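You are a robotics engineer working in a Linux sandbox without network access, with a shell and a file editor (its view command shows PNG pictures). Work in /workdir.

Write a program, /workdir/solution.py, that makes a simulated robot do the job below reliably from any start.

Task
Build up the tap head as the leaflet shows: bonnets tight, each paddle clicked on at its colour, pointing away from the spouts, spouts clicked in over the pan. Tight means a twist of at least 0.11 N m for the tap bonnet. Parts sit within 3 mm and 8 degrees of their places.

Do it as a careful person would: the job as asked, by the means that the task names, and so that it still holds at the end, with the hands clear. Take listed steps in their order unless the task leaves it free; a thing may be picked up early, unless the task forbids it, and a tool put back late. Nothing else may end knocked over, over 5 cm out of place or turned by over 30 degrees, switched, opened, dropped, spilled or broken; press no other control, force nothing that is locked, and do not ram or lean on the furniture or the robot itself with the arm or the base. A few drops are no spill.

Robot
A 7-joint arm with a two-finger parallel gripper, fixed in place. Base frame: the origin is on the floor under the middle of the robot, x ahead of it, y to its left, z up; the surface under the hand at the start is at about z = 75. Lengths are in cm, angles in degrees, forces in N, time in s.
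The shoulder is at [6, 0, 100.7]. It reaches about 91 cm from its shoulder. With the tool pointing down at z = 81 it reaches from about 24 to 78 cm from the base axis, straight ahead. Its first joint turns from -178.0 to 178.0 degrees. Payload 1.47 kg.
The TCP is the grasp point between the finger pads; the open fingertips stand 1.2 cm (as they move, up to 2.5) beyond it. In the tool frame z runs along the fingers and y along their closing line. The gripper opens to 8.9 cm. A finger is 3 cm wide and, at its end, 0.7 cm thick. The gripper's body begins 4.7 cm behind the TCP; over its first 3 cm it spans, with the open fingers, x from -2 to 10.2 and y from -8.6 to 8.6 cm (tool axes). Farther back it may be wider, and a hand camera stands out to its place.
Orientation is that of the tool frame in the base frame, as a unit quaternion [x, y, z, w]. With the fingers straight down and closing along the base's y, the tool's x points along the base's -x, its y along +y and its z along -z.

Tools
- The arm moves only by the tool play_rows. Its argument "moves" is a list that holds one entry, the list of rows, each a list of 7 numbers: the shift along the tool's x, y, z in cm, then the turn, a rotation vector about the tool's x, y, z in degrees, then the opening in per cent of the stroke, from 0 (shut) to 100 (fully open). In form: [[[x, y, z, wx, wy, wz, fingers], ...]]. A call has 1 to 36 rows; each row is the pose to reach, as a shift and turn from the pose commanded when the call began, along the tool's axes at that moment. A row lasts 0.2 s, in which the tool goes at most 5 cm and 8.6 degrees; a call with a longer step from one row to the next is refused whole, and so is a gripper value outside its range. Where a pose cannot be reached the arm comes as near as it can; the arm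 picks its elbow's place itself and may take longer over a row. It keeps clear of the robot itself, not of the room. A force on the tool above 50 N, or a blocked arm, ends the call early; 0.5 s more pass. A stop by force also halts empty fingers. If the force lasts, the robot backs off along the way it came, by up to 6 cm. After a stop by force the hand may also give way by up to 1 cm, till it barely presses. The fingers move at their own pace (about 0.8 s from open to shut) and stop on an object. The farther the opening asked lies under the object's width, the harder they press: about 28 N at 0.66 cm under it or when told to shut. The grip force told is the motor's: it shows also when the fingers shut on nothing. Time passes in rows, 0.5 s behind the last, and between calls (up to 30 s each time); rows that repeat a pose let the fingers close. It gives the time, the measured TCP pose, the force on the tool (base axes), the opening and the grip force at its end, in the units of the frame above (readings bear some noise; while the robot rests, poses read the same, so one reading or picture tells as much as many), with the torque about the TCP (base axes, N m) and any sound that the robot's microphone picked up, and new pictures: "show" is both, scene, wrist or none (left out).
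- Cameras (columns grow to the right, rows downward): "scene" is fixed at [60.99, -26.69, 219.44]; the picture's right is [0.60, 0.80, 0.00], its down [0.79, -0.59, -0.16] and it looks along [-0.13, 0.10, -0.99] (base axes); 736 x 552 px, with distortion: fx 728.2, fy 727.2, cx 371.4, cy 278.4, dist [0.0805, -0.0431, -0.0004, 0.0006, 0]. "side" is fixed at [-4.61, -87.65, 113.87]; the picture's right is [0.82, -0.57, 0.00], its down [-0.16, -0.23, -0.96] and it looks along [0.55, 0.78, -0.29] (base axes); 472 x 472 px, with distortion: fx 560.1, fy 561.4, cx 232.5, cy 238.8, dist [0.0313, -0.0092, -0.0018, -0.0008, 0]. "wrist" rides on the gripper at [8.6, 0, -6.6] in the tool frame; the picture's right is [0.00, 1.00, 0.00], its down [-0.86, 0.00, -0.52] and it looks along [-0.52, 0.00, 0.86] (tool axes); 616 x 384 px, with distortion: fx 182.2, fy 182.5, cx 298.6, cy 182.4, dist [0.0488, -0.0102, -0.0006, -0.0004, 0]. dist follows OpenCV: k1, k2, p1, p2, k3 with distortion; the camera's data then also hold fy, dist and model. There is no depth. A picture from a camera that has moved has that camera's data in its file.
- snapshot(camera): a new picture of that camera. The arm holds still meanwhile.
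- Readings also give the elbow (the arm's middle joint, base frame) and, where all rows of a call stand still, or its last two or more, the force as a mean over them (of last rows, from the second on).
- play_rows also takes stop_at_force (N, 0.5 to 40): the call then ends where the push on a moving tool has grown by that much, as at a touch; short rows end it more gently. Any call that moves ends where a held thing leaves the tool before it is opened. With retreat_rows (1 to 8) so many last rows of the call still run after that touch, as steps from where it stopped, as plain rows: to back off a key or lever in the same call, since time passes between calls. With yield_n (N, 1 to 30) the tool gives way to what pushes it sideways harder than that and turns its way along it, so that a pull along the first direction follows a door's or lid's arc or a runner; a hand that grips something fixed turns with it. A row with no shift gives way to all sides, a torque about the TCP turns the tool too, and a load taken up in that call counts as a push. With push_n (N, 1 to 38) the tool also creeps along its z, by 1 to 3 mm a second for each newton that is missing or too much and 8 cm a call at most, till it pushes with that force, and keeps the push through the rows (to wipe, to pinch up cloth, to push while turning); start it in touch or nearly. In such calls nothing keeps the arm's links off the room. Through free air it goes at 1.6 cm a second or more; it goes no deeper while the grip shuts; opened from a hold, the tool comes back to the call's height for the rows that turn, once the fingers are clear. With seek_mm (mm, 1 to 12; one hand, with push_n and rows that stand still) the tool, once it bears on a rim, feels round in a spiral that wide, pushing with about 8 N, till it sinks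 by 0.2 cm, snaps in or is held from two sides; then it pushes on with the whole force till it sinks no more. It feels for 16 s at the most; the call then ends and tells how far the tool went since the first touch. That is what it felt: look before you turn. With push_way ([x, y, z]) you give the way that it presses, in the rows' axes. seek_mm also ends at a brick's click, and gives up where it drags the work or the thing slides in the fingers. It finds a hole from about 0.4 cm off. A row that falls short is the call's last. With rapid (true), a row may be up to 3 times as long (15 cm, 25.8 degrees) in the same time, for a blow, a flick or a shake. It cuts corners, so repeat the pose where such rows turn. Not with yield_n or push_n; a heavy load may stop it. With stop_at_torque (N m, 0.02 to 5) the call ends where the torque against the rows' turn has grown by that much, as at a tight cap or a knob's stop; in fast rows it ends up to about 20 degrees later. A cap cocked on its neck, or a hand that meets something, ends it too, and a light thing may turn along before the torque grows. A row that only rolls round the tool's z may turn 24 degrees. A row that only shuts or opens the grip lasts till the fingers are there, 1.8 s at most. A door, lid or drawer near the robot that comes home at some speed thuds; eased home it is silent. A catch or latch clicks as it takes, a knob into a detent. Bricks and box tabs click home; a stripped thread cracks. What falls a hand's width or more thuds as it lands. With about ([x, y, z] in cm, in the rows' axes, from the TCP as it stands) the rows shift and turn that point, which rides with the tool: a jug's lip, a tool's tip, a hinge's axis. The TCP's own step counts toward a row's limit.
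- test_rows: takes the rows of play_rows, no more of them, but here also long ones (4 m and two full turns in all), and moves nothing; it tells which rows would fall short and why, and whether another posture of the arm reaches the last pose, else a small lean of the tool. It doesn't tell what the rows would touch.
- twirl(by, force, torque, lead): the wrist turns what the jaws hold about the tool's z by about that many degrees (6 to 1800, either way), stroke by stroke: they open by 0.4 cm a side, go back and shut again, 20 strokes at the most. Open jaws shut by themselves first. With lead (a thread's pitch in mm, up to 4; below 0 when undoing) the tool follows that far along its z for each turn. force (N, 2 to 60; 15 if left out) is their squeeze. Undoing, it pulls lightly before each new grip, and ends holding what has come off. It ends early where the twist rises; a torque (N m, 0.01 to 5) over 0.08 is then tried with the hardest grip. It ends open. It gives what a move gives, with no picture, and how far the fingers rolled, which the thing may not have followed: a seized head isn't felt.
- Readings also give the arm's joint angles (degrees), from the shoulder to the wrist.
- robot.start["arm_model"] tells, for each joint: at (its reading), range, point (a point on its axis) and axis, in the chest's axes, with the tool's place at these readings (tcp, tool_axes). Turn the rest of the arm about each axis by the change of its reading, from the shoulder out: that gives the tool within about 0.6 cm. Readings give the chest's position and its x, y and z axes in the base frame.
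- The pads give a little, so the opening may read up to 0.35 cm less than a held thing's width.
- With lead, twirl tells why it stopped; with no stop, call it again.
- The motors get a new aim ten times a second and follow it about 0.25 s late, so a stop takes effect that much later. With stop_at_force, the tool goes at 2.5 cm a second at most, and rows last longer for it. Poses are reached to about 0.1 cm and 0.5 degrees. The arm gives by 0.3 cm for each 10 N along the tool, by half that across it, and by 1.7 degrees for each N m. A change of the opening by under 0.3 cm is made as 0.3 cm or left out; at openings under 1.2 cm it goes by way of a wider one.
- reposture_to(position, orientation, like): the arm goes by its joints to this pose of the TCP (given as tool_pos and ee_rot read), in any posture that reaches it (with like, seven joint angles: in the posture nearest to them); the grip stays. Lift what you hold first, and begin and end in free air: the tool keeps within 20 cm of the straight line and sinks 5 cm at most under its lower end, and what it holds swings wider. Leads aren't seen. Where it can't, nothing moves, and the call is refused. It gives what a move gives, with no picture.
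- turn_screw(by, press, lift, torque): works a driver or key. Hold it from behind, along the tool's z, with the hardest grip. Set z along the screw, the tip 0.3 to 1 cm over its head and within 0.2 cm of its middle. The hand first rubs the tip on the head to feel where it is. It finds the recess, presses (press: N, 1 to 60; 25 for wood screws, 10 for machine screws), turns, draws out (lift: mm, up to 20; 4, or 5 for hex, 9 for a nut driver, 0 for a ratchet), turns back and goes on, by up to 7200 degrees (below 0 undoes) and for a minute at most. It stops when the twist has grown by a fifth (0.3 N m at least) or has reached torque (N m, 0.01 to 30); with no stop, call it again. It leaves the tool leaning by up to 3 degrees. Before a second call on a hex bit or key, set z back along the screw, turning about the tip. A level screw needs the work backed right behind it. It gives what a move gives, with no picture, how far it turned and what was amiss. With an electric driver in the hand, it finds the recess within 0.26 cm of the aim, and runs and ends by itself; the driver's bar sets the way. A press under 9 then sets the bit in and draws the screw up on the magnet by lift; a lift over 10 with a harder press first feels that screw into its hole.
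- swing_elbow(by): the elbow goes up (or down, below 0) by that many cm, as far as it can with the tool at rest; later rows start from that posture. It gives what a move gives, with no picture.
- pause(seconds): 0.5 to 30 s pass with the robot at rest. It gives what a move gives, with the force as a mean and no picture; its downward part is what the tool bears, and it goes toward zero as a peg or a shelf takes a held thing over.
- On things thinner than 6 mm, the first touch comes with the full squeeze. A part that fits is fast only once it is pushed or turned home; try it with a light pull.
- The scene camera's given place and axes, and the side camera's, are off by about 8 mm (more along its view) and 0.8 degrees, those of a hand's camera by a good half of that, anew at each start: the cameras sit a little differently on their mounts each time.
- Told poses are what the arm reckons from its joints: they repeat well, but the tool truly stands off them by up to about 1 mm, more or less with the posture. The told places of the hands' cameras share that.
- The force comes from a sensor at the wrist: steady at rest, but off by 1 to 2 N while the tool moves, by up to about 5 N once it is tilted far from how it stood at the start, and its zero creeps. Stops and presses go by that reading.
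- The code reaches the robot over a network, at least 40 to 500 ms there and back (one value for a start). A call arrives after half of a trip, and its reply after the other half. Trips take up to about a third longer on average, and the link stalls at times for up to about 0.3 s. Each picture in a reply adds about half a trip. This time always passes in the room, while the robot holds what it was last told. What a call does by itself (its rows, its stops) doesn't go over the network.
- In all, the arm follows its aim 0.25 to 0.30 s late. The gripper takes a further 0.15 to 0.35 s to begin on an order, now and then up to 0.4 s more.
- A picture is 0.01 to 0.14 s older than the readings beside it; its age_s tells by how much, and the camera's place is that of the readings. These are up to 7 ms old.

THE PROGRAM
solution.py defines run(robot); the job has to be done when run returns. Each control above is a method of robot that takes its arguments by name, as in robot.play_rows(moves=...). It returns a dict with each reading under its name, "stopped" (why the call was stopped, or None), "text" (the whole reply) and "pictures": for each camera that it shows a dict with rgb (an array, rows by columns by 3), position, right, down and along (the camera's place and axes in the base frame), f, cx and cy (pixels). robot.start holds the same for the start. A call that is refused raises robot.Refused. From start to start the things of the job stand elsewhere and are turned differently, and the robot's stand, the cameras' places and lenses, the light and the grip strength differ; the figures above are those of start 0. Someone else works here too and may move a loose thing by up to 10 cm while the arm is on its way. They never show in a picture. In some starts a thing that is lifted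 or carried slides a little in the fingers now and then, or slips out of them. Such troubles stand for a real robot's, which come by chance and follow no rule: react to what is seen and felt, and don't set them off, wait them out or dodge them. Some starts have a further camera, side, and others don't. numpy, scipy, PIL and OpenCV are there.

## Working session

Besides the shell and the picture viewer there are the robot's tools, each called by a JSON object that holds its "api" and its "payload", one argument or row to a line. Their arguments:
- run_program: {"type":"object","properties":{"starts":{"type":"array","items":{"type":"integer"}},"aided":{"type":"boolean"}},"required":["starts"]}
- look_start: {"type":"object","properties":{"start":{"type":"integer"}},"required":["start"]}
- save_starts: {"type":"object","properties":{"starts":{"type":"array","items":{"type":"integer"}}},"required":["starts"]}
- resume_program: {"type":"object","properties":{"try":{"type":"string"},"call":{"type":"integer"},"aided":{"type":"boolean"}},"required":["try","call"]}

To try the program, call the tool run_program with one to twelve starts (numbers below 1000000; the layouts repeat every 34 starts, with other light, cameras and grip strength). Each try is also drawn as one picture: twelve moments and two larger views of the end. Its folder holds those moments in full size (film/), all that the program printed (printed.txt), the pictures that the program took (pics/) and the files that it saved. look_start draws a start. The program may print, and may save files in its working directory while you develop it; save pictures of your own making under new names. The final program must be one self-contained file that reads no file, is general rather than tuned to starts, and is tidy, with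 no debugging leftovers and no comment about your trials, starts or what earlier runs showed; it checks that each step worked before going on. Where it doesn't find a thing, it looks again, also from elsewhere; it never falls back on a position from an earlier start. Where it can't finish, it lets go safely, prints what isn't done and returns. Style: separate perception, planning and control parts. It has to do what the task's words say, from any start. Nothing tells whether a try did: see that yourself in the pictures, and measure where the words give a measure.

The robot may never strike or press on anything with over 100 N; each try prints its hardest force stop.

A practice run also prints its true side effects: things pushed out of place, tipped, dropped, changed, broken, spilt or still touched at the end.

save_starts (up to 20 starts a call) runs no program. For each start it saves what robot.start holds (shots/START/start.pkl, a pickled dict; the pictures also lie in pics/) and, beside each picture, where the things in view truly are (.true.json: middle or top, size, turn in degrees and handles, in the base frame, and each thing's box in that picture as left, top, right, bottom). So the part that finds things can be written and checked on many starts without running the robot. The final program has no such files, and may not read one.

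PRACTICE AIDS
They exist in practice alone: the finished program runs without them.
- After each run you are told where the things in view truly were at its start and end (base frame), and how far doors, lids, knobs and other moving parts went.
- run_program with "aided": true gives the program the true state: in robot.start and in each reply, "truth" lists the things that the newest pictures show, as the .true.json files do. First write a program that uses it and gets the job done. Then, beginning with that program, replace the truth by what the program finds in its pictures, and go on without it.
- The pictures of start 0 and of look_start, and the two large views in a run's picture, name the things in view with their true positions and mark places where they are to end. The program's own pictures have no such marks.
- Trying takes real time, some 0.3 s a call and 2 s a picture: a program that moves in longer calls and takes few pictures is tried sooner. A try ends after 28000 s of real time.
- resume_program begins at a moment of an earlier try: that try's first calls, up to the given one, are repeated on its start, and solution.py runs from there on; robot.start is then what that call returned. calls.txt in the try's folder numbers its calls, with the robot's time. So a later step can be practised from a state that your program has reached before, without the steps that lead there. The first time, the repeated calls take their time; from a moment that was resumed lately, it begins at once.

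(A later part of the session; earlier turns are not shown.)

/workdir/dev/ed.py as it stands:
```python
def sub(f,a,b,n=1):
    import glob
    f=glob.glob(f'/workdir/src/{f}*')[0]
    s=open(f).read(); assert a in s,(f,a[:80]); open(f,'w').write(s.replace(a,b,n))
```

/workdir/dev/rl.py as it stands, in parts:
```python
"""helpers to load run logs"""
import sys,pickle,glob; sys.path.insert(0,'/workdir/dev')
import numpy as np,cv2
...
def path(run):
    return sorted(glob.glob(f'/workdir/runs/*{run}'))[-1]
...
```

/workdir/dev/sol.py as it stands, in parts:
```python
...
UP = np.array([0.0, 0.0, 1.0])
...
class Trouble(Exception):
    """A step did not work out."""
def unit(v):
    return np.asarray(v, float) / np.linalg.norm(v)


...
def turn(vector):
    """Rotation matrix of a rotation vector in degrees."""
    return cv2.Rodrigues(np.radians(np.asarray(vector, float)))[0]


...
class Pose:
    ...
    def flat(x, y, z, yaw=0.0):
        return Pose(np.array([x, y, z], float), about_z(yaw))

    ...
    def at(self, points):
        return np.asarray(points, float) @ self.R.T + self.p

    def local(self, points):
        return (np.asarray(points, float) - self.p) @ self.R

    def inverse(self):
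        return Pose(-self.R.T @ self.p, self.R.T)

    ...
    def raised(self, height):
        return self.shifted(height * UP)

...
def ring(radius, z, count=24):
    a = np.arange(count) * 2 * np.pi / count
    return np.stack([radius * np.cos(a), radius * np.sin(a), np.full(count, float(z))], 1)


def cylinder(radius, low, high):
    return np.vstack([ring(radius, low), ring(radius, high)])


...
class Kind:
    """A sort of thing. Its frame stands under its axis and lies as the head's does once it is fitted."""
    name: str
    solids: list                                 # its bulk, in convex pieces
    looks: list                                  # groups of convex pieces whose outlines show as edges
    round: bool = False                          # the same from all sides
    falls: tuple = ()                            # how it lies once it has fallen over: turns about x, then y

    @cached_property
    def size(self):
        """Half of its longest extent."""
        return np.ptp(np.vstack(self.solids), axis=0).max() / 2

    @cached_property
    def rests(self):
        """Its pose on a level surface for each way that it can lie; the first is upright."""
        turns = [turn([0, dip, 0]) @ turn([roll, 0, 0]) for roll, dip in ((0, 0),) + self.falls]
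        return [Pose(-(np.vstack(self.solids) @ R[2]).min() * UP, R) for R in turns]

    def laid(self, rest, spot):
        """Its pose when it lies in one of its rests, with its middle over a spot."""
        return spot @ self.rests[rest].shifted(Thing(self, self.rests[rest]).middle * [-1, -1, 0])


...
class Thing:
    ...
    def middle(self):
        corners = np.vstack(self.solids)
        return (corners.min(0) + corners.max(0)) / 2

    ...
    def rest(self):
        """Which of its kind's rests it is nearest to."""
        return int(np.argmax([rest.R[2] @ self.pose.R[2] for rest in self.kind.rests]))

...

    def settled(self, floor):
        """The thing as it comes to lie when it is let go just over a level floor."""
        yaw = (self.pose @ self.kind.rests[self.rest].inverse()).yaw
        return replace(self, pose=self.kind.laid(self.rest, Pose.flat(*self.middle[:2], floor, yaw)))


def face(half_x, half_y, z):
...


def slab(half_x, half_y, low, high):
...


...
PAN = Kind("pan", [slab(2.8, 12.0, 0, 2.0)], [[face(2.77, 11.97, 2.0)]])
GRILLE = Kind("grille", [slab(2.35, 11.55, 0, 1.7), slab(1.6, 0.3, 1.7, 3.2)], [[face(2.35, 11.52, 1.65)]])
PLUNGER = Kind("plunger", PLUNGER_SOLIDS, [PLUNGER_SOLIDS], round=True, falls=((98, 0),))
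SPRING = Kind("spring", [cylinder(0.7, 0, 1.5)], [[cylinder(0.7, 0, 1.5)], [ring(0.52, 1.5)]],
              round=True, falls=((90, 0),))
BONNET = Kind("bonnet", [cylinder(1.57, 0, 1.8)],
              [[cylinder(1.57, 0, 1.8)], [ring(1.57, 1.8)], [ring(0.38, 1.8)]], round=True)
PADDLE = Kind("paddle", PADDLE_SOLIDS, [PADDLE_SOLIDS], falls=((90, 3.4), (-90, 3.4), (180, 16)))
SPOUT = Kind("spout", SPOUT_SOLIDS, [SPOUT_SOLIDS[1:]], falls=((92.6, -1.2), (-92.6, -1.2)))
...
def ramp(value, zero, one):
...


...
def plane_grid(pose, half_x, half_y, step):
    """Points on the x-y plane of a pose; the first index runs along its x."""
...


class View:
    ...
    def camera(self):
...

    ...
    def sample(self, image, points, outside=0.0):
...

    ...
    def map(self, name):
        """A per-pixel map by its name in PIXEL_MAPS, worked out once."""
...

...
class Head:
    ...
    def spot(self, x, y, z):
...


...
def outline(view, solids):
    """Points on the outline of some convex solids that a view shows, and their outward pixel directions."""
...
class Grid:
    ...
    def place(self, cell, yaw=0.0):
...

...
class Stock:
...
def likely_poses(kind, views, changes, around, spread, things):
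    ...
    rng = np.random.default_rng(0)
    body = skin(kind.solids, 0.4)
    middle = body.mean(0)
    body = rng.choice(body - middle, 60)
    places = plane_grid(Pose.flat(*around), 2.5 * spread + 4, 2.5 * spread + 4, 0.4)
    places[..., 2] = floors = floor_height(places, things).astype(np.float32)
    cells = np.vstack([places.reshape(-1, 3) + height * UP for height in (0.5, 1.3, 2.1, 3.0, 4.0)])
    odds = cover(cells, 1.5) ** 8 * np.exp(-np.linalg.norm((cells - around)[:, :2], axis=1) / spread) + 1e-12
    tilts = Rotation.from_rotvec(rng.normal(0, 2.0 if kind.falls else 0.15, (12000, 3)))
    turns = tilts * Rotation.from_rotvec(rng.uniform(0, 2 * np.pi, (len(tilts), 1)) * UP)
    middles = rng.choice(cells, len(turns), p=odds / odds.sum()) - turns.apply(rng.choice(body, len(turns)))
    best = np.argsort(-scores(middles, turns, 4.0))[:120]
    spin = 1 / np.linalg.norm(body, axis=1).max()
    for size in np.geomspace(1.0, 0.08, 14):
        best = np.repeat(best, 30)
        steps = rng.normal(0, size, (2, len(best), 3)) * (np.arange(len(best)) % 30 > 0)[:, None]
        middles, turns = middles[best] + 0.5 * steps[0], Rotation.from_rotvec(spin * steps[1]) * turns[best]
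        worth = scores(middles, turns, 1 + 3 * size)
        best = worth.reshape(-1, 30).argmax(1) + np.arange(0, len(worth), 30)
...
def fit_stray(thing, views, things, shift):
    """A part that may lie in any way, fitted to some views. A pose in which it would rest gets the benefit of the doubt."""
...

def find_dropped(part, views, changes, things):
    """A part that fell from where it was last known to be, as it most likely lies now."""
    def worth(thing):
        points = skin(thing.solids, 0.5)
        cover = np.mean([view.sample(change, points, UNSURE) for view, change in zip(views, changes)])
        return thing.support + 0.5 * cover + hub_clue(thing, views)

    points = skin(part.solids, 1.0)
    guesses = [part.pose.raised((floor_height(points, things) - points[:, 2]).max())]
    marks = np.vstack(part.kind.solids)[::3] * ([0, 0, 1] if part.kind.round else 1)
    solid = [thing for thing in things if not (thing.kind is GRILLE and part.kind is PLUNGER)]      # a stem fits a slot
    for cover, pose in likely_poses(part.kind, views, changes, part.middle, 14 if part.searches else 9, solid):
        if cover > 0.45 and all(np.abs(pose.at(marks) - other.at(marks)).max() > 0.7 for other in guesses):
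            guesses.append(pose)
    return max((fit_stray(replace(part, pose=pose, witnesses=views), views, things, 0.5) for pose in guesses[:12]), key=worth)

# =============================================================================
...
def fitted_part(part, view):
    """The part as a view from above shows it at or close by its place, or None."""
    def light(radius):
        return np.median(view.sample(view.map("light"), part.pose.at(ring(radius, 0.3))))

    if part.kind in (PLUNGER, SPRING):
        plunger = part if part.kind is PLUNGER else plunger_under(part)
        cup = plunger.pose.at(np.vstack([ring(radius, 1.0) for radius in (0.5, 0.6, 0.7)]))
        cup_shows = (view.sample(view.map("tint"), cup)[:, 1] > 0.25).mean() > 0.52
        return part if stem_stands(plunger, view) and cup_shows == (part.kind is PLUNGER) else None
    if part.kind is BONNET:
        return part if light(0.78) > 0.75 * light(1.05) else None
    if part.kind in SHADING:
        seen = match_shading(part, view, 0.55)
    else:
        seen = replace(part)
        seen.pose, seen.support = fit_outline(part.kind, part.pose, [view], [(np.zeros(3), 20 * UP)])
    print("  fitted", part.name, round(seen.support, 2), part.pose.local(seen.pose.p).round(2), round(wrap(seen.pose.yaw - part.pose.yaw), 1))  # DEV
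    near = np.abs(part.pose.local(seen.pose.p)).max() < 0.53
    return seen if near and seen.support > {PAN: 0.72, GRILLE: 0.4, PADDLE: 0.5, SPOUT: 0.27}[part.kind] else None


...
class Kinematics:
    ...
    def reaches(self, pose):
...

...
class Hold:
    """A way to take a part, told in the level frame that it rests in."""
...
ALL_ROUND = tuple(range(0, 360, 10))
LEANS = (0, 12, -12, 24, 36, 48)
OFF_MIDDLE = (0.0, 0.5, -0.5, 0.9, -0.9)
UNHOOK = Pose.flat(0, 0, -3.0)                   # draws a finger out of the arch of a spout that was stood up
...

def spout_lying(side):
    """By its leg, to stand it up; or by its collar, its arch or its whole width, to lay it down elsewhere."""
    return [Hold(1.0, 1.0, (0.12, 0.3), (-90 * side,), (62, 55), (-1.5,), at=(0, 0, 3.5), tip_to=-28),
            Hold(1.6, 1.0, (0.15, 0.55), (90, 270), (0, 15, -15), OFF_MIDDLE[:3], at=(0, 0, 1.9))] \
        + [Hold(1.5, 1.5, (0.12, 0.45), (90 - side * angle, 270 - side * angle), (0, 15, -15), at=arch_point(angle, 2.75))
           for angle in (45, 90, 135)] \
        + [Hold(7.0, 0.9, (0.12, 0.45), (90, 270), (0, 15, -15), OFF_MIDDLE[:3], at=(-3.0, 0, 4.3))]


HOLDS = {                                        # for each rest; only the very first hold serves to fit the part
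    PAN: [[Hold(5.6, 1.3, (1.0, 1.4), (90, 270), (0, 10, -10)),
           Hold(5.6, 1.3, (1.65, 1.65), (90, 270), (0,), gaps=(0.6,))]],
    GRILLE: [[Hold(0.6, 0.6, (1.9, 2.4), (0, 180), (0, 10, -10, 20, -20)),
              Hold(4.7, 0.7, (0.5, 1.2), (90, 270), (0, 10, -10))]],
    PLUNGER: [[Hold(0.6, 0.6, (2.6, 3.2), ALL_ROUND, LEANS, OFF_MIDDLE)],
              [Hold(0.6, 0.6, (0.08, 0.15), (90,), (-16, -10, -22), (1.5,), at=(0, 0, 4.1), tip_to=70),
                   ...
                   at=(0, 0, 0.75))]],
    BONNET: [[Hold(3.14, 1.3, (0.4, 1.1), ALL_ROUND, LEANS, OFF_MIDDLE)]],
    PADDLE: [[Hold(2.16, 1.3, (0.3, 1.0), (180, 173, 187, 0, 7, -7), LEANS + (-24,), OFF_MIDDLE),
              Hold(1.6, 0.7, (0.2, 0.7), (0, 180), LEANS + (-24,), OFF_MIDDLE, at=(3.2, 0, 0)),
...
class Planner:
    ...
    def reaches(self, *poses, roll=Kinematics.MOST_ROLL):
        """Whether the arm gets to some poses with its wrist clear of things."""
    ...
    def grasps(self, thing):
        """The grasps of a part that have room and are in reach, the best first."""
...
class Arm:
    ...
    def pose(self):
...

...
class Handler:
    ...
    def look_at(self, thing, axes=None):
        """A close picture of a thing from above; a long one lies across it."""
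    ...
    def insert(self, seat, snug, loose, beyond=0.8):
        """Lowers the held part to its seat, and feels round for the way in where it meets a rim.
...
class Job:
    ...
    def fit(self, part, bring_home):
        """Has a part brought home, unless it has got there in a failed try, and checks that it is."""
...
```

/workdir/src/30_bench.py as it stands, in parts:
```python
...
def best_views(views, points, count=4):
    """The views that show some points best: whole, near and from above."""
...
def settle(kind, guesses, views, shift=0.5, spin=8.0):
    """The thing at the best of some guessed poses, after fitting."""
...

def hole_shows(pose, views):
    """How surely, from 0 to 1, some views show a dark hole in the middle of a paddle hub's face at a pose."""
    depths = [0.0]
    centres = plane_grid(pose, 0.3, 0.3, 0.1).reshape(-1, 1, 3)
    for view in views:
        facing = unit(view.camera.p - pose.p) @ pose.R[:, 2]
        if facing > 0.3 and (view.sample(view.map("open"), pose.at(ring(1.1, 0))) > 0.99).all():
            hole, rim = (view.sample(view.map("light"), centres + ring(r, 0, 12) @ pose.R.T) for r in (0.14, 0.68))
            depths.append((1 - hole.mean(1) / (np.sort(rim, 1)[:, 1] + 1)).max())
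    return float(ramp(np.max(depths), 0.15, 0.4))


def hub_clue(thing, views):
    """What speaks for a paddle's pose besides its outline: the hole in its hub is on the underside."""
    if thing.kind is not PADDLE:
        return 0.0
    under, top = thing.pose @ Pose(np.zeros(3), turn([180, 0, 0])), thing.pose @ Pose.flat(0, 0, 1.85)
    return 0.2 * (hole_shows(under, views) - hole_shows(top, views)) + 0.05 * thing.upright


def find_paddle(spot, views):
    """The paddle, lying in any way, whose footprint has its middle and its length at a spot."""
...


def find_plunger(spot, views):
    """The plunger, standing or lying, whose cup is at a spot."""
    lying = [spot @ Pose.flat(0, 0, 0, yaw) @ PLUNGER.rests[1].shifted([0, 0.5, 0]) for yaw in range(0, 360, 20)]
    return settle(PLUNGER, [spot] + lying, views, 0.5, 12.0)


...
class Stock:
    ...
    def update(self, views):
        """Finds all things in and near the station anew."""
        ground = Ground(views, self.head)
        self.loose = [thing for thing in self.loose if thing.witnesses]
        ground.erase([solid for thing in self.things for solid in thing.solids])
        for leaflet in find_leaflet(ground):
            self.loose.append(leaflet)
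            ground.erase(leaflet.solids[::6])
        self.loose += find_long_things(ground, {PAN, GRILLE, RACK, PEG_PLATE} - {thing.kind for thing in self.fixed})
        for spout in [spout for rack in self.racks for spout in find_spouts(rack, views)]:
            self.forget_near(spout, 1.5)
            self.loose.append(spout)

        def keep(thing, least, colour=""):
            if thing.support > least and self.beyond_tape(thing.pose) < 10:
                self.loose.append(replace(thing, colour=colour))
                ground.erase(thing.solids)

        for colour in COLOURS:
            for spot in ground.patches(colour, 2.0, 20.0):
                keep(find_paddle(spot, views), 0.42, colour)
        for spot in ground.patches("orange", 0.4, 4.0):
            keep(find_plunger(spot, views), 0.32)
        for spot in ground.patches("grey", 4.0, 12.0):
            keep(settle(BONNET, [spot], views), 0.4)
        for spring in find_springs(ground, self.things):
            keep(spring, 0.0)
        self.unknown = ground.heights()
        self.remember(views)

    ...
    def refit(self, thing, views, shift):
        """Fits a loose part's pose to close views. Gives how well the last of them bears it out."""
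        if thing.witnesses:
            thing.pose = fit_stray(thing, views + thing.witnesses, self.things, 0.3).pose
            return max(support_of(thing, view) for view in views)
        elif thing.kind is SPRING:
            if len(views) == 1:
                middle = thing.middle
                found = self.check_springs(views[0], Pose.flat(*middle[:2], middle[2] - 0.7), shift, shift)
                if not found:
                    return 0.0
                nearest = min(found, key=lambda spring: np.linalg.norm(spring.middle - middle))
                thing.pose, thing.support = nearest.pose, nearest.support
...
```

View /workdir/v/a.png

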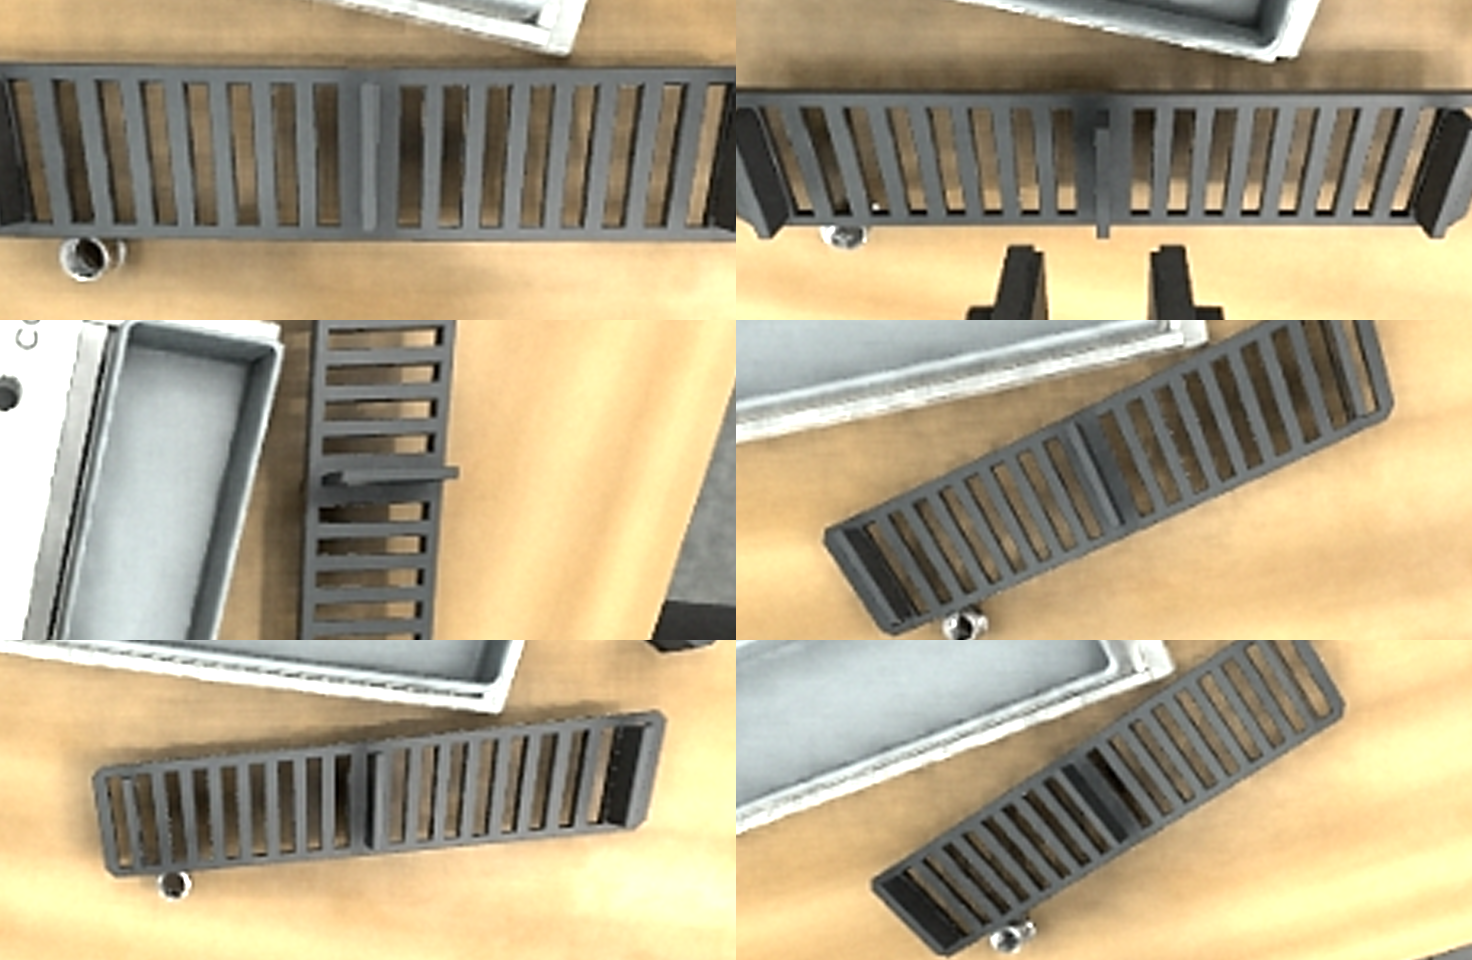

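```bash
cd /workdir && cp -r src dev/src_ctx11; cat runs/0[23]*/out.txt | grep -E "took \w+ paddle [0-9] [0-9] " | awk '{print $5,$6,$7}' | sort | uniq -c | tr '\n' ';'; echo; for w in bonnet spring plunger spout pan; do echo $w; cat runs/0[23]*/out.txt | grep -E "took $w [0-9] [0-9] " | awk '{printf "%s %s %.1f\n", $4,$5,$6}' | sort | uniq -c | tr -s ' ' | tr '\n' ';'; echo; done; grep -A14 "^\[771\]" runs/034_start218/out.txt | cut -c1-160; cat dev/why.py dev/traces.py
```

```text
      1 0 0 1.91;     17 0 0 2.15;     40 0 0 2.16;     21 0 0 2.17;      3 0 0 2.18;      3 0 0 2.2;      1 0 2 6.04;      1 2 0 5.92;      1 2 0 5.93;      1 2 1 1.91;      1 3 0 5.89;      1 3 0 6.05;      1 3 1 2.12;
bonnet
 2 0 0 1.8; 2 0 0 1.9; 1 0 0 2.1; 2 0 0 2.3; 1 0 0 3.0; 35 0 0 3.1; 56 0 0 3.2;
spring
 77 0 0 1.4; 28 0 0 1.5; 1 0 0 1.9; 6 1 0 1.4; 6 1 1 1.4; 1 1 2 1.5;
plunger
 5 0 0 0.0; 3 0 0 0.5; 90 0 0 0.6; 2 1 0 0.6; 1 1 0 1.5; 1 1 1 1.5; 1 1 3 4.5;
spout
 134 0 0 1.0; 10 1 0 1.0; 7 1 1 1.0; 7 1 1 1.6; 6 1 2 1.6; 1 1 3 1.6; 1 1 4 1.1; 1 1 5 0.0; 5 2 0 1.0; 7 2 1 1.0; 2 2 1 1.6; 1 2 2 1.0; 47 2 2 1.6; 1 2 4 1.4; 1 2 5 7.1;
pan
 49 0 0 5.6;
[771]   traced yellow paddle [ 47. -23.  90.] -> (array([ 38.1, -18.9,  75.9]), 0, 0.59) true ([38.4, -19.2, 76.0], 90)
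[793]   fitted yellow paddle 0.03 [0. 0. 0.] -5.5
[795]   seen yellow paddle 0.57 [ 0.04 -0.1 ] [ 39.93 -19.6   75.  ]
[798]   seen yellow paddle 0.58 [ 0.07 -0.03] [ 40.   -19.63  75.  ]
[800]   took yellow paddle 0 2 6.04 28.0 [ 37. -29.  77.   0.  -0. 279.]
[813]   seen yellow paddle 0.57 [-0.23 -0.11] [ 39.3  -38.29  75.  ]
[816]   seen yellow paddle 0.54 [-0.    0.01] [ 39.3  -38.27  75.  ]
[818]   took yellow paddle 0 0 1.91 25.9 [ 51. -49.  78.  -0.   0. 187.]
[824]   down True 1.31
[825]   seek [0.1  0.07 1.23] None
[828]   down True 1.17
[829]   seek [-1.12 -0.37  1.08] None
[832]   down True 1.26
[833]   seek [ 1.31  0.63 -0.08] stopped in row 4: it sank and bears again, or is held from two sides; 
[838]   fitted yellow paddle 0.11 [0. 0. 0.] 11.8
from rl import *
from collections import Counter
for a in sys.argv[1:]:
    run,n=a.split(':'); st,kin,f,wit,vs,d=traced_state(run,int(n))
    print(run,n,f.name,f.rest,st.head.pose.local(f.middle).round(1),'bottom',round(f.bottom,2),'up',f.pose.R[2].round(2),'r',np.linalg.norm((f.middle-kin.shoulder)[:2]).round())
    pl=Planner(kin,st,f); c=Counter()
    for g in grasps_of(f):
        pose=g.on(f.pose)
        if not kin.may_reach(pose): c['mayreach',g.hold.width]+=1; continue
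        tips = pose.at(face(1.5, g.hold.width / 2, fingertip_reach(g.hold.width)))[:, 2].min()
        s=pl.strain(pose,g.opening,tips+.3)
        if not np.isfinite(s): c['strain',g.hold.width]+=1; continue
        if not pl.reaches(pose,hover_over(f,pose)): c['reach',g.hold.width]+=1; continue
        c['ok',g.hold.width]+=1
    print('  ',dict(c))
    for g in islice(pl.grasps(f),3): print('  ',g.hold.width,round(g.cost,1), pl.free_goal(f,g) is not None, 'tips',round(g.rest[2,2],1))
"""offline evaluation of find_dropped on recorded traces"""
from rl import *
import os,time
from multiprocessing import Pool
def one(run):
    log,vs,rig,head=setup(run); out=[]; done=[]
    for f in sorted(glob.glob(path(run)+'/trace_*.pkl')):
        d=pickle.load(open(f,'rb')); part=untuple(d['part']); wit=[v for v in vs if v.i in d['snaps']]
        if len(wit)<2 or (only and only not in part.kind.name): continue
        things=[t for t in map(untuple,d['things']) if t]
        t0=time.time(); found=find_dropped(part,wit,[c.astype(np.float32)/255 for c in d['changes']],things); t0=time.time()-t0
        T=[t for v in wit for t in v.truth or [] if part.kind.name in t['name'] and part.colour in t['name']]
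        t=min(T,key=lambda t:np.linalg.norm(t['centre']-(found or part).middle),default=None)
        tilt=found and round(float(np.degrees(np.arccos(min(1,found.pose.R[2,2])))))
        out.append(f"{run[-3:]} {f[-8:-4]} {part.name:8s} "+(f"err {(found.middle-t['centre']).round(1)} tilt {tilt}/{t['tilt']} sup {found.support:.2f} bottom {found.bottom-t['foot_top_z'][0]:.1f} {t0:.0f}s" if found and t else f"{found and found.middle.round(1)} {t and t['centre']}"))
        for v in wit: v.forget()
    return out
only=os.environ.get('ONLY','')
if __name__=='__main__':
    runs=[os.path.basename(p) for a in sys.argv[1:] for p in sorted(glob.glob(f'/workdir/runs/{a}*'))]
    for o in Pool(4).imap(one,runs): print('\n'.join(o)) if o else 0
```

```bash
cd /workdir && (time dev/py dev/traces.py 026 027 028 029 03) > /tmp/traces_before.txt 2>&1; tail -4 /tmp/traces_before.txt; wc -l /tmp/traces_before.txt; cat dev/surveys.py; cat dev/ed.py; grep -n "looks" src/*.py | cut -c1-160; nproc
```

```text
Still running in the background as job /tmp/bash_jobs.1000/baed1a07fa34 (pid 18412).
```

```bash
cd /workdir && cat dev/surveys.py; cat dev/ed.py; grep -n "looks" src/*.py | cut -c1-160; nproc; wc -l /tmp/traces_before.txt; cat src/00_head.py | sed -n 1,146p
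```

```text
"""all recorded surveys: (run, k, views, head, rig, true things, fixed)"""
from rl import *
import os,sys
def surveys(run):
    log,vs,rig,head=setup(run); groups=[]; prev=None
    for v in vs:
        if 'survey' in v.where or 'calibrate' in v.where:
            if not prev or len(groups[-1])>=(18 if len(groups)==1 else 10) : groups.append([])
            groups[-1].append(v); prev=True
        else: prev=False
    for k,g in enumerate(groups):
        if len(g)<10: continue
        T={}
        for v in g:
            for t in v.truth or []:
                key=next((q for q in T if q[0]==t['name'] and np.linalg.norm(np.array(q[1])-t['centre'])<.4),(t['name'],tuple(t['centre']))); T[key]=t
        T=[x for x in map(true_thing,T.values()) if x]
        onhead=lambda t: abs(head.pose.local(t.middle)[1])<12 and t.middle[2]>76.5 and -12<head.pose.local(t.middle)[0]<3 and not(t.kind is SPRING and t.middle[2]<78)
        fixed=[Thing(TAP_HEAD,head.pose)]+[t for t in T if onhead(t)]
        yield k,g,head,rig,[t for t in T if not onhead(t)],fixed,Kinematics(log[0][2])
def aided_runs():
    return [os.path.basename(p) for p in sorted(glob.glob('/workdir/runs/0*')) if int(os.path.basename(p)[:3])>=14 and os.path.exists(p+'/log.pkl') and 'truth' in load(os.path.basename(p))[0][2] and not p.endswith(('014_start5','014_start16','015_start53'))]
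PLACES={PAN:(POCKET_X,0,.6),GRILLE:(POCKET_X,0,1),PLUNGER:(0,8.5,4.6),SPRING:(0,0,6.3),BONNET:(0,0,6.6),PADDLE:(0,0,7.8),SPOUT:(-4,0,2.7)}
def check(run):
  res=[]
  for k,g,head,rig,T,fixed,kin in surveys(run):
    if k>2: break
    st=Stock(head,fixed); st.update(g); out=[]
    H=lambda t: head.pose.local(t.middle)[:2].round().astype(int).tolist()
    for t in T:
        d=min([np.linalg.norm(t.middle-h.middle) for h in st.loose if h.kind is t.kind]+[9])
        x,y=H(t)
        if d>.7 and not (t.kind is SPRING and -14<x<-5 and abs(y)<14): out.append(f'MISS {t.name}{H(t)}')
    for h in st.loose:
        if h.kind in PLACES and h.kind is not SPOUT and st.beyond_tape(h.pose)<3 and min([np.linalg.norm(t.middle-h.middle) for t in T if h.kind is t.kind]+[9])>.7: out.append(f'false {h.name}{H(h)}{h.support:.2f}')
    pickle.dump((head.pose.p,head.pose.R,head.colours,[(t.kind.name,t.pose.p,t.pose.R,t.colour,t.support,t.kind.solids if t.kind.name=='leaflet' else None) for t in fixed+st.loose],len(fixed),st.unknown.astype(np.float16),[(t.kind.name,t.pose.p,t.pose.R) for t in T]),open(f'/tmp/stock_{run}_{k}.pkl','wb'))
    for v in g: v.forget()
    if out: res.append(f"{run} {k} {' | '.join(out)}")
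  return res
if __name__=='__main__':
    from multiprocessing import Pool
    cv2.setNumThreads(1)
    with Pool(2,maxtasksperchild=1) as p:
        for r in p.imap(check,sys.argv[1:] or aided_runs()):
            for l in r: print(l,flush=True)
def sub(f,a,b,n=1):
    import glob
    f=glob.glob(f'/workdir/src/{f}*')[0]
    s=open(f).read(); assert a in s,(f,a[:80]); open(f,'w').write(s.replace(a,b,n))
src/05_kinds.py:17:    looks: list                                  # groups of convex pieces whose outlines show as edges
src/25_fit.py:38:    """How much each offset along each normal looks like an edge; changes of hue count most."""
src/25_fit.py:65:            points, normals = map(np.vstack, zip(*(outline(view, [pose.at(s) for s in group]) for group in kind.looks)))
src/25_fit.py:107:        points, normals = outline(view, [pose.at(solid) for solid in thing.kind.looks[0]])
src/25_fit.py:108:        ends = np.abs(pose.local(points)[:, 0]) < thing.kind.looks[0][0][:, 0].max() - 0.3
src/27_spring.py:17:    """How much each cell looks like the middle of a bright coil round a darker hole."""
src/80_job.py:7:    SHIFTS = ((0, 0), (-4, 8), (3, -8), (-7, -4), (6, 4))       # each survey looks from other places than the last
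src/80_job.py:87:        self.vain_looks = []                     # where the camera was when a part did not show
src/80_job.py:109:        self.travel(self.planner().lookout(points, height, axes, self.arm.rig.mount, self.vain_looks), FULL_OPENING)
src/80_job.py:149:            self.vain_looks.append(views[-1].told.p)
src/80_job.py:362:        """Close looks all over the station, till one shows a spring."""
src/80_job.py:611:        """Does a step; after each failure it frees the hand, looks round and tries again. True if it worked."""
2
0 /tmp/traces_before.txt
"""Builds up the dispenser tap head: pan, grille, plungers, springs, bonnets, paddles, spouts.

Lengths are in cm, angles in degrees, forces in N. The file has four parts: geometry,
perception (hand camera), planning (grasps, free places, paths) and control (arm and job).
"""
import heapq
from contextlib import suppress
from dataclasses import dataclass, field, replace
from functools import cached_property, lru_cache, partial
from itertools import cycle, islice, product

import cv2
import numpy as np
from scipy.optimize import least_squares, linprog
from scipy.spatial import ConvexHull
from scipy.spatial.transform import Rotation

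# =============================================================================
# Geometry
# =============================================================================

UP = np.array([0.0, 0.0, 1.0])
TOOL_DOWN = np.diag([-1.0, 1.0, -1.0])
BENCH_Z = 75.0
FULL_OPENING = 8.87

# The tap head, in its own frame: origin on the bench under the middle valve,
# x away from the pan, y along the row of valves.
VALVE_YS = (8.5, 0.0, -8.5)
DECK_Z = 4.0
NECK_Z = 6.9
GRILLE_Z, PLUNGER_Z, SPRING_Z, PADDLE_Z, SPOUT_Z = 1.0, 4.6, 5.8, 7.8, 2.7      # the feet of the fitted parts
THREAD_START_Z, THREAD_END_Z, THREAD_LEAD_MM = 6.6, 6.0, 2.0                     # likewise for a bonnet
MARK_X, MARK_DY, MARK_SIDE = -2.4, -2.8, 1.4
SOCKET_X, SOCKET_RADIUS = -4.0, 0.55
POCKET_X, POCKET_Z = -10.2, 0.6
STATION_HALF_WIDTH = 44.0                        # tape lines part it from the next stations
COLOURS = ("red", "yellow", "blue")


class Trouble(Exception):
    """A step did not work out."""


def unit(v):
    return np.asarray(v, float) / np.linalg.norm(v)


def wrap(angle):
    return (angle + 180.0) % 360.0 - 180.0


def heading(v):
    return float(np.degrees(np.arctan2(v[1], v[0])))


def turn(vector):
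    """Rotation matrix of a rotation vector in degrees."""
    return cv2.Rodrigues(np.radians(np.asarray(vector, float)))[0]


def turn_vector(matrix):
    return Rotation.from_matrix(matrix).as_rotvec(degrees=True)


def about_z(angle):
    return turn([0.0, 0.0, angle])


def tool_axes(yaw, pitch=0.0):
    """Fingers down; the hand camera trails the heading `yaw` and rises with `pitch`."""
    return about_z(yaw) @ TOOL_DOWN @ turn([0.0, pitch, 0.0])


def fingertip_reach(opening):
    """How far the fingertips stand beyond the TCP: they swing on 5.5 cm links."""
    return float(np.sqrt(5.5 ** 2 - (opening / 2 - 0.89) ** 2)) - 3.0


@dataclass(frozen=True)
class Pose:
    p: np.ndarray
    R: np.ndarray

    @staticmethod
    def flat(x, y, z, yaw=0.0):
        return Pose(np.array([x, y, z], float), about_z(yaw))

    @property
    def yaw(self):
        return heading(self.R[:, 0])

    def at(self, points):
        return np.asarray(points, float) @ self.R.T + self.p

    def local(self, points):
        return (np.asarray(points, float) - self.p) @ self.R

    def inverse(self):
        return Pose(-self.R.T @ self.p, self.R.T)

    def __matmul__(self, other):
        return Pose(self.at(other.p), self.R @ other.R)

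    def shifted(self, offset):
        return Pose(self.p + np.asarray(offset, float), self.R)

    def raised(self, height):
        return self.shifted(height * UP)

    def at_height(self, z):
        return self.raised(z - self.p[2])


def box(x, y, z):
    return np.array([[a, b, c] for a in x for b in y for c in z], float)


def ring(radius, z, count=24):
    a = np.arange(count) * 2 * np.pi / count
    return np.stack([radius * np.cos(a), radius * np.sin(a), np.full(count, float(z))], 1)


def cylinder(radius, low, high):
    return np.vstack([ring(radius, low), ring(radius, high)])


def finger_solids(opening):
    """Convex pieces of the two fingers and their links, in the tool frame: end, shank, knuckle, link."""
    pad, tip = opening / 2, fingertip_reach(opening)
    elbow_y, elbow_z = 4.8 + 0.43 * opening, -3.0 - 0.24 * opening
    one = [box((-1.5, 1.5), (pad, pad + 0.7), (tip - 1.8, tip)),
           box((-1.5, 1.5), (pad, pad + 1.15), (tip - 5.4, tip - 1.8)),
           box((-1.8, 1.8), (pad + 0.3, pad + 1.6), (tip - 5.4, tip - 4.1)),
           np.vstack([box((-1.8, 1.8), (pad + 0.3, pad + 1.6), (tip - 5.2,)),
                      box((-1.8, 1.8), (elbow_y,), (elbow_z,)), box((-1.8, 1.8), (1.0, elbow_y), (-6.2,))])]
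    return one + [solid * [1, -1, 1] for solid in one]


HAND_BODY = [box((-2.5, 3.2), (-5.2, 5.2), (-14.5, -4.7)),       # palm
             box((-5.4, -2.5), (-1.9, 1.9), (-11.6, -7.2)),      # the box on its back
             box((7.2, 10.4), (-2.3, 2.3), (-9.7, -5.5)),        # camera
             box((3.2, 8.0), (-0.8, 0.8), (-12.5, -7.5)),        # its stalk
             cylinder(5.4, -17.0, -14.5), cylinder(4.8, -29.0, -17.0)]
```

```bash
cd /workdir && cat > /tmp/e.py <<'E'
import sys; sys.path.insert(0,'/workdir/dev')
from ed import sub
sub('05','''    falls: tuple = ()                            # how it lies once it has fallen over: turns about x, then y
''','''    falls: tuple = ()                            # how it lies once it has fallen over: turns about x, then y
    ends: tuple = ((), ())                       # more groups, that show only from over its top and from under its foot

    @cached_property
    def height(self):
        return np.vstack(self.solids)[:, 2].max()

    @cached_property
    def overturn(self):
        """Its pose, in its own frame, with top and foot exchanged."""
        return Pose(self.height * UP, turn([0, 180, 0]))

    def looks_from(self, eye):
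        """The groups whose outlines show from a point in its frame."""
        over, under = self.ends
        return [*self.looks, *(over if eye[2] > self.height else under if eye[2] < 0 else ())]
''')
sub('05','''GRILLE = Kind("grille", [slab(2.35, 11.55, 0, 1.7), slab(1.6, 0.3, 1.7, 3.2)], [[face(2.35, 11.52, 1.65)]])
''','''GRILLE = Kind("grille", [np.vstack([face(1.83, 10.05, 0), slab(2.35, 11.55, 1.5, 1.7)]), slab(1.6, 0.3, 1.7, 3.2)],
              [[face(2.35, 11.52, 1.65)]], falls=((0, 71), (0, -71), (0, 180)))
''')
sub('05','''BONNET = Kind("bonnet", [cylinder(1.57, 0, 1.8)],
              [[cylinder(1.57, 0, 1.8)], [ring(1.57, 1.8)], [ring(0.38, 1.8)]], round=True)
''','''BONNET = Kind("bonnet", [cylinder(1.57, 0, 1.8)], [[cylinder(1.57, 0, 1.8)]], round=True, falls=((90, 0), (180, 0)),
              ends=(([ring(1.57, 1.8)], [ring(0.38, 1.8)]), ([ring(1.57, 0)], [ring(1.25, 0)])))
''')
sub('25','''            points, normals = map(np.vstack, zip(*(outline(view, [pose.at(s) for s in group]) for group in kind.looks)))
''','''            groups = kind.looks_from(pose.local(view.camera.p))
            points, normals = map(np.vstack, zip(*(outline(view, [pose.at(s) for s in group]) for group in groups)))
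''')
s=open('/workdir/src/30_bench.py').read()
a=s.index('def hole_shows'); b=s.index('def find_plunger')
s=s[:a]+'''HOLLOWS = {PADDLE: (0.14, 0.68), BONNET: (0.9, 1.41)}      # radii within the hollow of an underside, and on its rim


def hollow_shows(kind, end, views):
    """How surely, from 0 to 1, some views show the dark hollow of a part's underside in an end face at a pose."""
    depths = [0.0]
    centres = plane_grid(end, 0.3, 0.3, 0.1).reshape(-1, 1, 3)
    for view in views:
        facing = unit(view.camera.p - end.p) @ end.R[:, 2]
        if facing > 0.3 and (view.sample(view.map("open"), end.at(ring(HOLLOWS[kind][1] + 0.4, 0))) > 0.99).all():
            hole, rim = (view.sample(view.map("light"), centres + ring(r, 0, 12) @ end.R.T) for r in HOLLOWS[kind])
            depths.append((1 - hole.mean(1) / (np.sort(rim, 1)[:, 1] + 1)).max())
    return float(ramp(np.max(depths), 0.15, 0.4))


def hollow_clue(thing, views):
    """What speaks for the pose of a paddle or a bonnet besides its outline: its hollow is on the underside."""
    if thing.kind not in HOLLOWS:
        return 0.0
    top = Pose.flat(0, 0, thing.kind.height)
    under, over = (hollow_shows(thing.kind, thing.pose @ end, views) for end in (thing.kind.overturn @ top, top))
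    return 0.2 * (under - over) + 0.05 * thing.upright


def lies(kind, spot):
    """The poses in which a part can lie with the middle and the length of its footprint at a spot."""
    return [kind.laid(rest, spot @ Pose.flat(0, 0, 0, yaw)) for rest, lie in enumerate(kind.rests)
            for yaw in ((0,) if kind.round and abs(lie.R[2, 2]) > 0.9 else (0, 180))]


def find_hollow_part(kind, spot, views, shift):
    """The paddle or the bonnet, lying in any way, whose footprint is at a spot."""
    near = best_views(views, spot.p[None])
    return max((settle(kind, [pose], views, shift, 15.0) for pose in lies(kind, spot)),
               key=lambda thing: thing.support + hollow_clue(thing, near))


'''+s[b:]
open('/workdir/src/30_bench.py','w').write(s)
sub('30','keep(find_paddle(spot, views), 0.42, colour)','keep(find_hollow_part(PADDLE, spot, views, 0.8), 0.42, colour)')
sub('30','keep(settle(BONNET, [spot], views), 0.4)','keep(find_hollow_part(BONNET, spot, views, 0.5), 0.4)')
sub('05','''    def settled(self, floor):
        """The thing as it comes to lie when it is let go just over a level floor."""
        yaw = (self.pose @ self.kind.rests[self.rest].inverse()).yaw
        return replace(self, pose=self.kind.laid(self.rest, Pose.flat(*self.middle[:2], floor, yaw)))
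''','''    def spot(self, floor):
        """The place under its middle on a level floor, turned as it is."""
        return Pose.flat(*self.middle[:2], floor, (self.pose @ self.kind.rests[self.rest].inverse()).yaw)

    def settled(self, floor):
        """The thing as it comes to lie when it is let go just over a level floor."""
        return replace(self, pose=self.kind.laid(self.rest, self.spot(floor)))
''')
sub('33','''    tilts = Rotation.from_rotvec(rng.normal(0, 2.0 if kind.falls else 0.15, (12000, 3)))
    turns = tilts * Rotation.from_rotvec(rng.uniform(0, 2 * np.pi, (len(tilts), 1)) * UP)
''','''    tilts = Rotation.from_rotvec(rng.normal(0, 0.15 if kind in (PAN, GRILLE) else 2.0, (12000, 3)))
    turns = Rotation.from_rotvec(rng.uniform(0, 2 * np.pi, (len(tilts), 1)) * UP) * tilts
    if kind is GRILLE:                           # upside down it has the same outline as upright
        turns = turns * Rotation.from_matrix(rng.choice([rest.R for rest in kind.rests[:2]], len(turns), p=(0.75, 0.25)))
''')
sub('33','''def find_dropped(''','''def refit_stray(thing, views, things, shift):
    """Like fit_stray, but a paddle or a bonnet is also tried with each of its other sides up."""
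    poses = [thing.pose] + (lies(thing.kind, thing.spot(thing.bottom)) if thing.kind in HOLLOWS else [])
    others = [other for other in things if other is not thing]
    return max((fit_stray(replace(thing, pose=pose), views, others, shift) for pose in poses),
               key=lambda stray: stray.support + hollow_clue(stray, views))


def find_dropped(''')
sub('33','hub_clue(thing, views)','hollow_clue(thing, views)')
sub('33','''    return max((fit_stray(replace(part, pose=pose, witnesses=views), views, things, 0.5) for pose in guesses[:12]), key=worth)
''','''    best = max((fit_stray(replace(part, pose=pose, witnesses=views), views, things, 0.5) for pose in guesses[:12]), key=worth)
    return max(best, refit_stray(best, views, things, 0.5), key=worth) if part.kind in HOLLOWS else best
''')
sub('30','''            thing.pose = fit_stray(thing, views + thing.witnesses, self.things, 0.3).pose
''','''            fit = refit_stray if len(views) == 1 else fit_stray
            thing.pose = fit(thing, views + thing.witnesses, self.things, 0.3).pose
''')
sub('35','''        return part if light(0.78) > 0.75 * light(1.05) else None''','''        return part if light(0.78) > 0.75 * light(1.05) and hollow_clue(part, [view]) > -0.1 else None''')
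sub('55','''              Hold(4.7, 0.7, (0.5, 1.2), (90, 270), (0, 10, -10))]],
''','''              Hold(4.7, 0.7, (0.5, 1.2), (90, 270), (0, 10, -10))], grille_on_edge(0), grille_on_edge(180),
             [Hold(0.4, 0.4, (2.15, 2.6), (0, 180), (-28,), tip_to=70),
              Hold(0.4, 0.4, (1.9, 2.4), (0, 180), (0, 10, -10, 20, -20))]],
''')
sub('55','''def spout_lying(side):''','''def grille_on_edge(yaw):
    """By its tab, to stand it up or to set it down elsewhere."""
    return [Hold(0.6, 0.6, (1.65, 2.5), (yaw,), (62,), at=(0, 0, 2.2), tip_to=-4),
            Hold(0.6, 0.6, (2.4, 2.8), (yaw,), (0, 15, 30), (1.2,), at=(0, 0, 2.6))]


def spout_lying(side):''')
sub('55','''    BONNET: [[Hold(3.14, 1.3, (0.4, 1.1), ALL_ROUND, LEANS, OFF_MIDDLE)]],
''','''    BONNET: [[Hold(3.14, 1.3, (0.4, 1.1), ALL_ROUND, LEANS, OFF_MIDDLE)],
             [Hold(3.14, 1.0, (0.6, 1.0), (90,), (0, -12), (-0.7,), at=(0, 0, 0.9), tip_to=62),
              Hold(3.14, 1.0, (0.6, 1.1), (90, 270), LEANS, OFF_MIDDLE, at=(0, 0, 0.9)),
              Hold(1.8, 0.7, (0.8, 2.0), (0, 180), LEANS, OFF_MIDDLE, at=(0, 0, 0.9))],
             [Hold(3.14, 1.0, (0.3, 0.8), ALL_ROUND, (-16, -22), (-0.3,), tip_to=70),
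              Hold(3.14, 1.0, (0.4, 1.1), ALL_ROUND, LEANS, OFF_MIDDLE)]],
''')
E
python /tmp/e.py; cat dev/stuck.py; cat /tmp/traces_before.txt | wc -l
```

```text
"""how often a fallen part has no grasp"""
from dry import *
import collections
def state(f,stage):
    st=load_stock(f); run=os.path.basename(f)[6:-6]; kin=Kinematics(load(run)[0][2]); h=st.head
    order=[PAN,GRILLE,PLUNGER,SPRING,BONNET,PADDLE,SPOUT]; done=order[:order.index(stage)]
    src=[t for t in st.loose if t.kind is stage and abs(h.pose.local(t.pose.p)[1])<42.5 and h.pose.local(t.pose.p)[0]<20]
    st.loose=[t for t in st.loose if t.kind not in done]
    for k in done:
        if k in (PAN,GRILLE): st.fixed.append(Thing(k,h.spot(POCKET_X,0,POCKET_Z if k is PAN else GRILLE_Z)))
        else: st.fixed+=[Thing(k,h.spot(0,y,{PLUNGER:PLUNGER_Z,SPRING:SPRING_Z,BONNET:THREAD_END_Z,PADDLE:PADDLE_Z}[k])) for y in VALVE_YS]
    return st,kin,src
def one(a):
    f,name,n=a; kind=KINDS[name]; st,kin,src=state(f,kind); rng=np.random.default_rng(1); res=[]
    base=list(st.loose)
    while len(res)<n:
        s=src[rng.integers(len(src))]; st.loose=[t for t in base if t is not s]
        where='near' if rng.random()<.6 else 'head'
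        c=s.pose.p+np.r_[rng.normal(0,3.5,2),0] if where=='near' else st.head.pose.at([rng.uniform(-17,10),rng.uniform(-19,19),0])
        rest=rng.integers(0 if kind is not SPOUT else 1,len(kind.rests))
        t=Thing(kind,kind.laid(rest,Pose.flat(c[0],c[1],75,rng.uniform(0,360))),witnesses=[1],support=.5)
        P=Planner(kin,st,None); pts=skin(t.solids,.4)
        if P.space.room(pts,75.0,coarse=False)<0:
            hs=floor_height(pts,st.things,{x.kind for x in st.things})
            if hs.max()>79.3 or (hs>75.1).mean()<.3 or P.space.room(pts+5*UP,75.0,coarse=False)<0: continue
            t.pose=t.pose.raised(hs.max()-75)
            for _ in range(2): t.pose=lodged(t,st.things)
            if Thing(kind,t.pose).rest!=rest or (floor_height(skin(t.solids,.4),st.things,{x.kind for x in st.things},.2)-skin(t.solids,.4)[:,2]).max()>.3: continue
            where+='/on'
        st.loose.append(t); P=Planner(kin,st,t); plan=P.to_free_spot(t)
        ok='ok' if plan else 'drag' if hasattr(P,'to_drag') and P.to_drag(t) else 'nograsp' if not any(P.grasps(t)) else 'nogoal'
        res.append((where,ok,os.path.basename(f)[6:-6],st.head.pose.local(t.middle).round().tolist(),int(rest)))
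    return res
if __name__=='__main__':
    from multiprocessing import Pool
    cv2.setNumThreads(1)
    fs={int(f.split('start')[1].split('_')[0])%34:f for f in sorted(glob.glob('/tmp/stock_*_0.pkl'))}
    for name in sys.argv[2:]:
        with Pool(2) as p: R=sum(p.map(one,[(fs[k],name,int(sys.argv[1])) for k in sorted(fs)[::3]]),[])
        c=collections.defaultdict(collections.Counter)
        for r in R: c[r[0]][r[1]]+=1
        print(name,{k:dict(v) for k,v in sorted(c.items())})
        print('  ',[(r[0],r[1][2],*map(int,r[3]),r[4]) for r in R if r[1].startswith('no')][:14])
0
```

```bash
cd /workdir && cat > /tmp/e.py <<'E'
import sys; sys.path.insert(0,'/workdir/dev')
from ed import sub
sub('80','''            self.stock.botched.append((grasp.hold, pose))
            raise
''','''            self.stock.botched.append((grasp.hold, pose))
            raise
        if thing.kind is GRILLE and grasp.hold.width < 1 and abs(self.arm.opening - grasp.hold.width) > 0.1:
            thing.pose, thing.witnesses = thing.pose @ GRILLE.overturn, thing.witnesses or [first_view]
            raise Trouble("the grille lies the other way up")          # its legs are thinner than its tab
''')
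sub('80','''        if not self.arm.gripping or abs(self.arm.opening - hold.width + 0.15) > 0.5 \\
''','''        low, high = (-0.15, 0.2) if hold is HOLDS[PADDLE][0][0] else (-0.65, 0.35)    # a hub is wider than it is high
        if not self.arm.gripping or not low < self.arm.opening - hold.width < high \\
''')
sub('80','''        """Opens the jaws a little and rises till the hand is clear; a finger in a spout's arch is drawn out first."""
        hooked = self.part and self.part.kind is SPOUT and self.grasp.hold.tip_to
''','''        """Opens the jaws a little and rises till the hand is clear; fingers that might hook the part draw back first."""
        hooked = self.part and hooks(self.part, self.grasp)
''')
sub('55','''def grasps_of(thing):''','''def hooks(thing, grasp):
    """Whether a part that has been tipped over would catch on fingers that rose straight up."""
    return thing.kind in (SPOUT, GRILLE) and grasp.hold.tip_to is not None


def grasps_of(thing):''')
sub('55','''# draws a finger out of the arch of a spout that was stood up''','''# draws the fingers out of a spout's arch or a grille's slots''')
sub('55','''            if lying.upright:
                return thing.kind is not SPOUT or self.reaches((pose @ grasp.tool @ UNHOOK).raised(4.0))
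            return any(other.hold.tip_to for other in islice(self.grasps(lying), 1))
''','''            if hooks(thing, grasp) and not self.reaches((pose @ grasp.tool @ UNHOOK).raised(4.0)):
                return False
            return lying.upright or any(other.hold.tip_to for other in islice(self.grasps(lying), 1))
''')
sub('80','''        if thing.kind is SPOUT and not thing.upright:
            thing.witnesses''','''        if thing.kind in (SPOUT, GRILLE) and not thing.upright:
            thing.witnesses''')
sub('80','thing.pose = settle(SPOUT, near,','thing.pose = settle(thing.kind, near,')
sub('80','part.kind in (PLUNGER, PADDLE)','part.kind in (PLUNGER, BONNET, PADDLE)')
sub('80','''        """Whether a close look shows a part at its place. A grille that rides on the pan's rim is noted as loose."""
        seen = fitted_part(part, self.hands.look_at(part))
        if seen and part.kind is GRILLE and seen.support < 0.7:
            self.stock.loose = [thing for thing in self.stock.loose if thing.kind is not GRILLE] + [seen]
            return False
''','''        """Whether a close look shows a part at its place. A grille that is not well in the pan is noted as loose."""
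        seen = fitted_part(part, self.hands.look_at(part))
        if seen and part.kind is GRILLE and seen.support < 0.7:
            if all(thing.upright for thing in self.stock.loose if thing.kind is GRILLE):
                self.stock.loose = [thing for thing in self.stock.loose if thing.kind is not GRILLE] + [seen]
            return False
''')
E
python /tmp/e.py; cat /tmp/traces_before.txt | wc -l; ps aux | grep traces | head; free -g
```

```text
0
agent    18498  0.0  0.0   4320  2676 ?        S    02:05   0:00 grep traces
               total        used        free      shared  buff/cache   available
Mem:               3           1           1           0           1           2
Swap:              0           0           0
```

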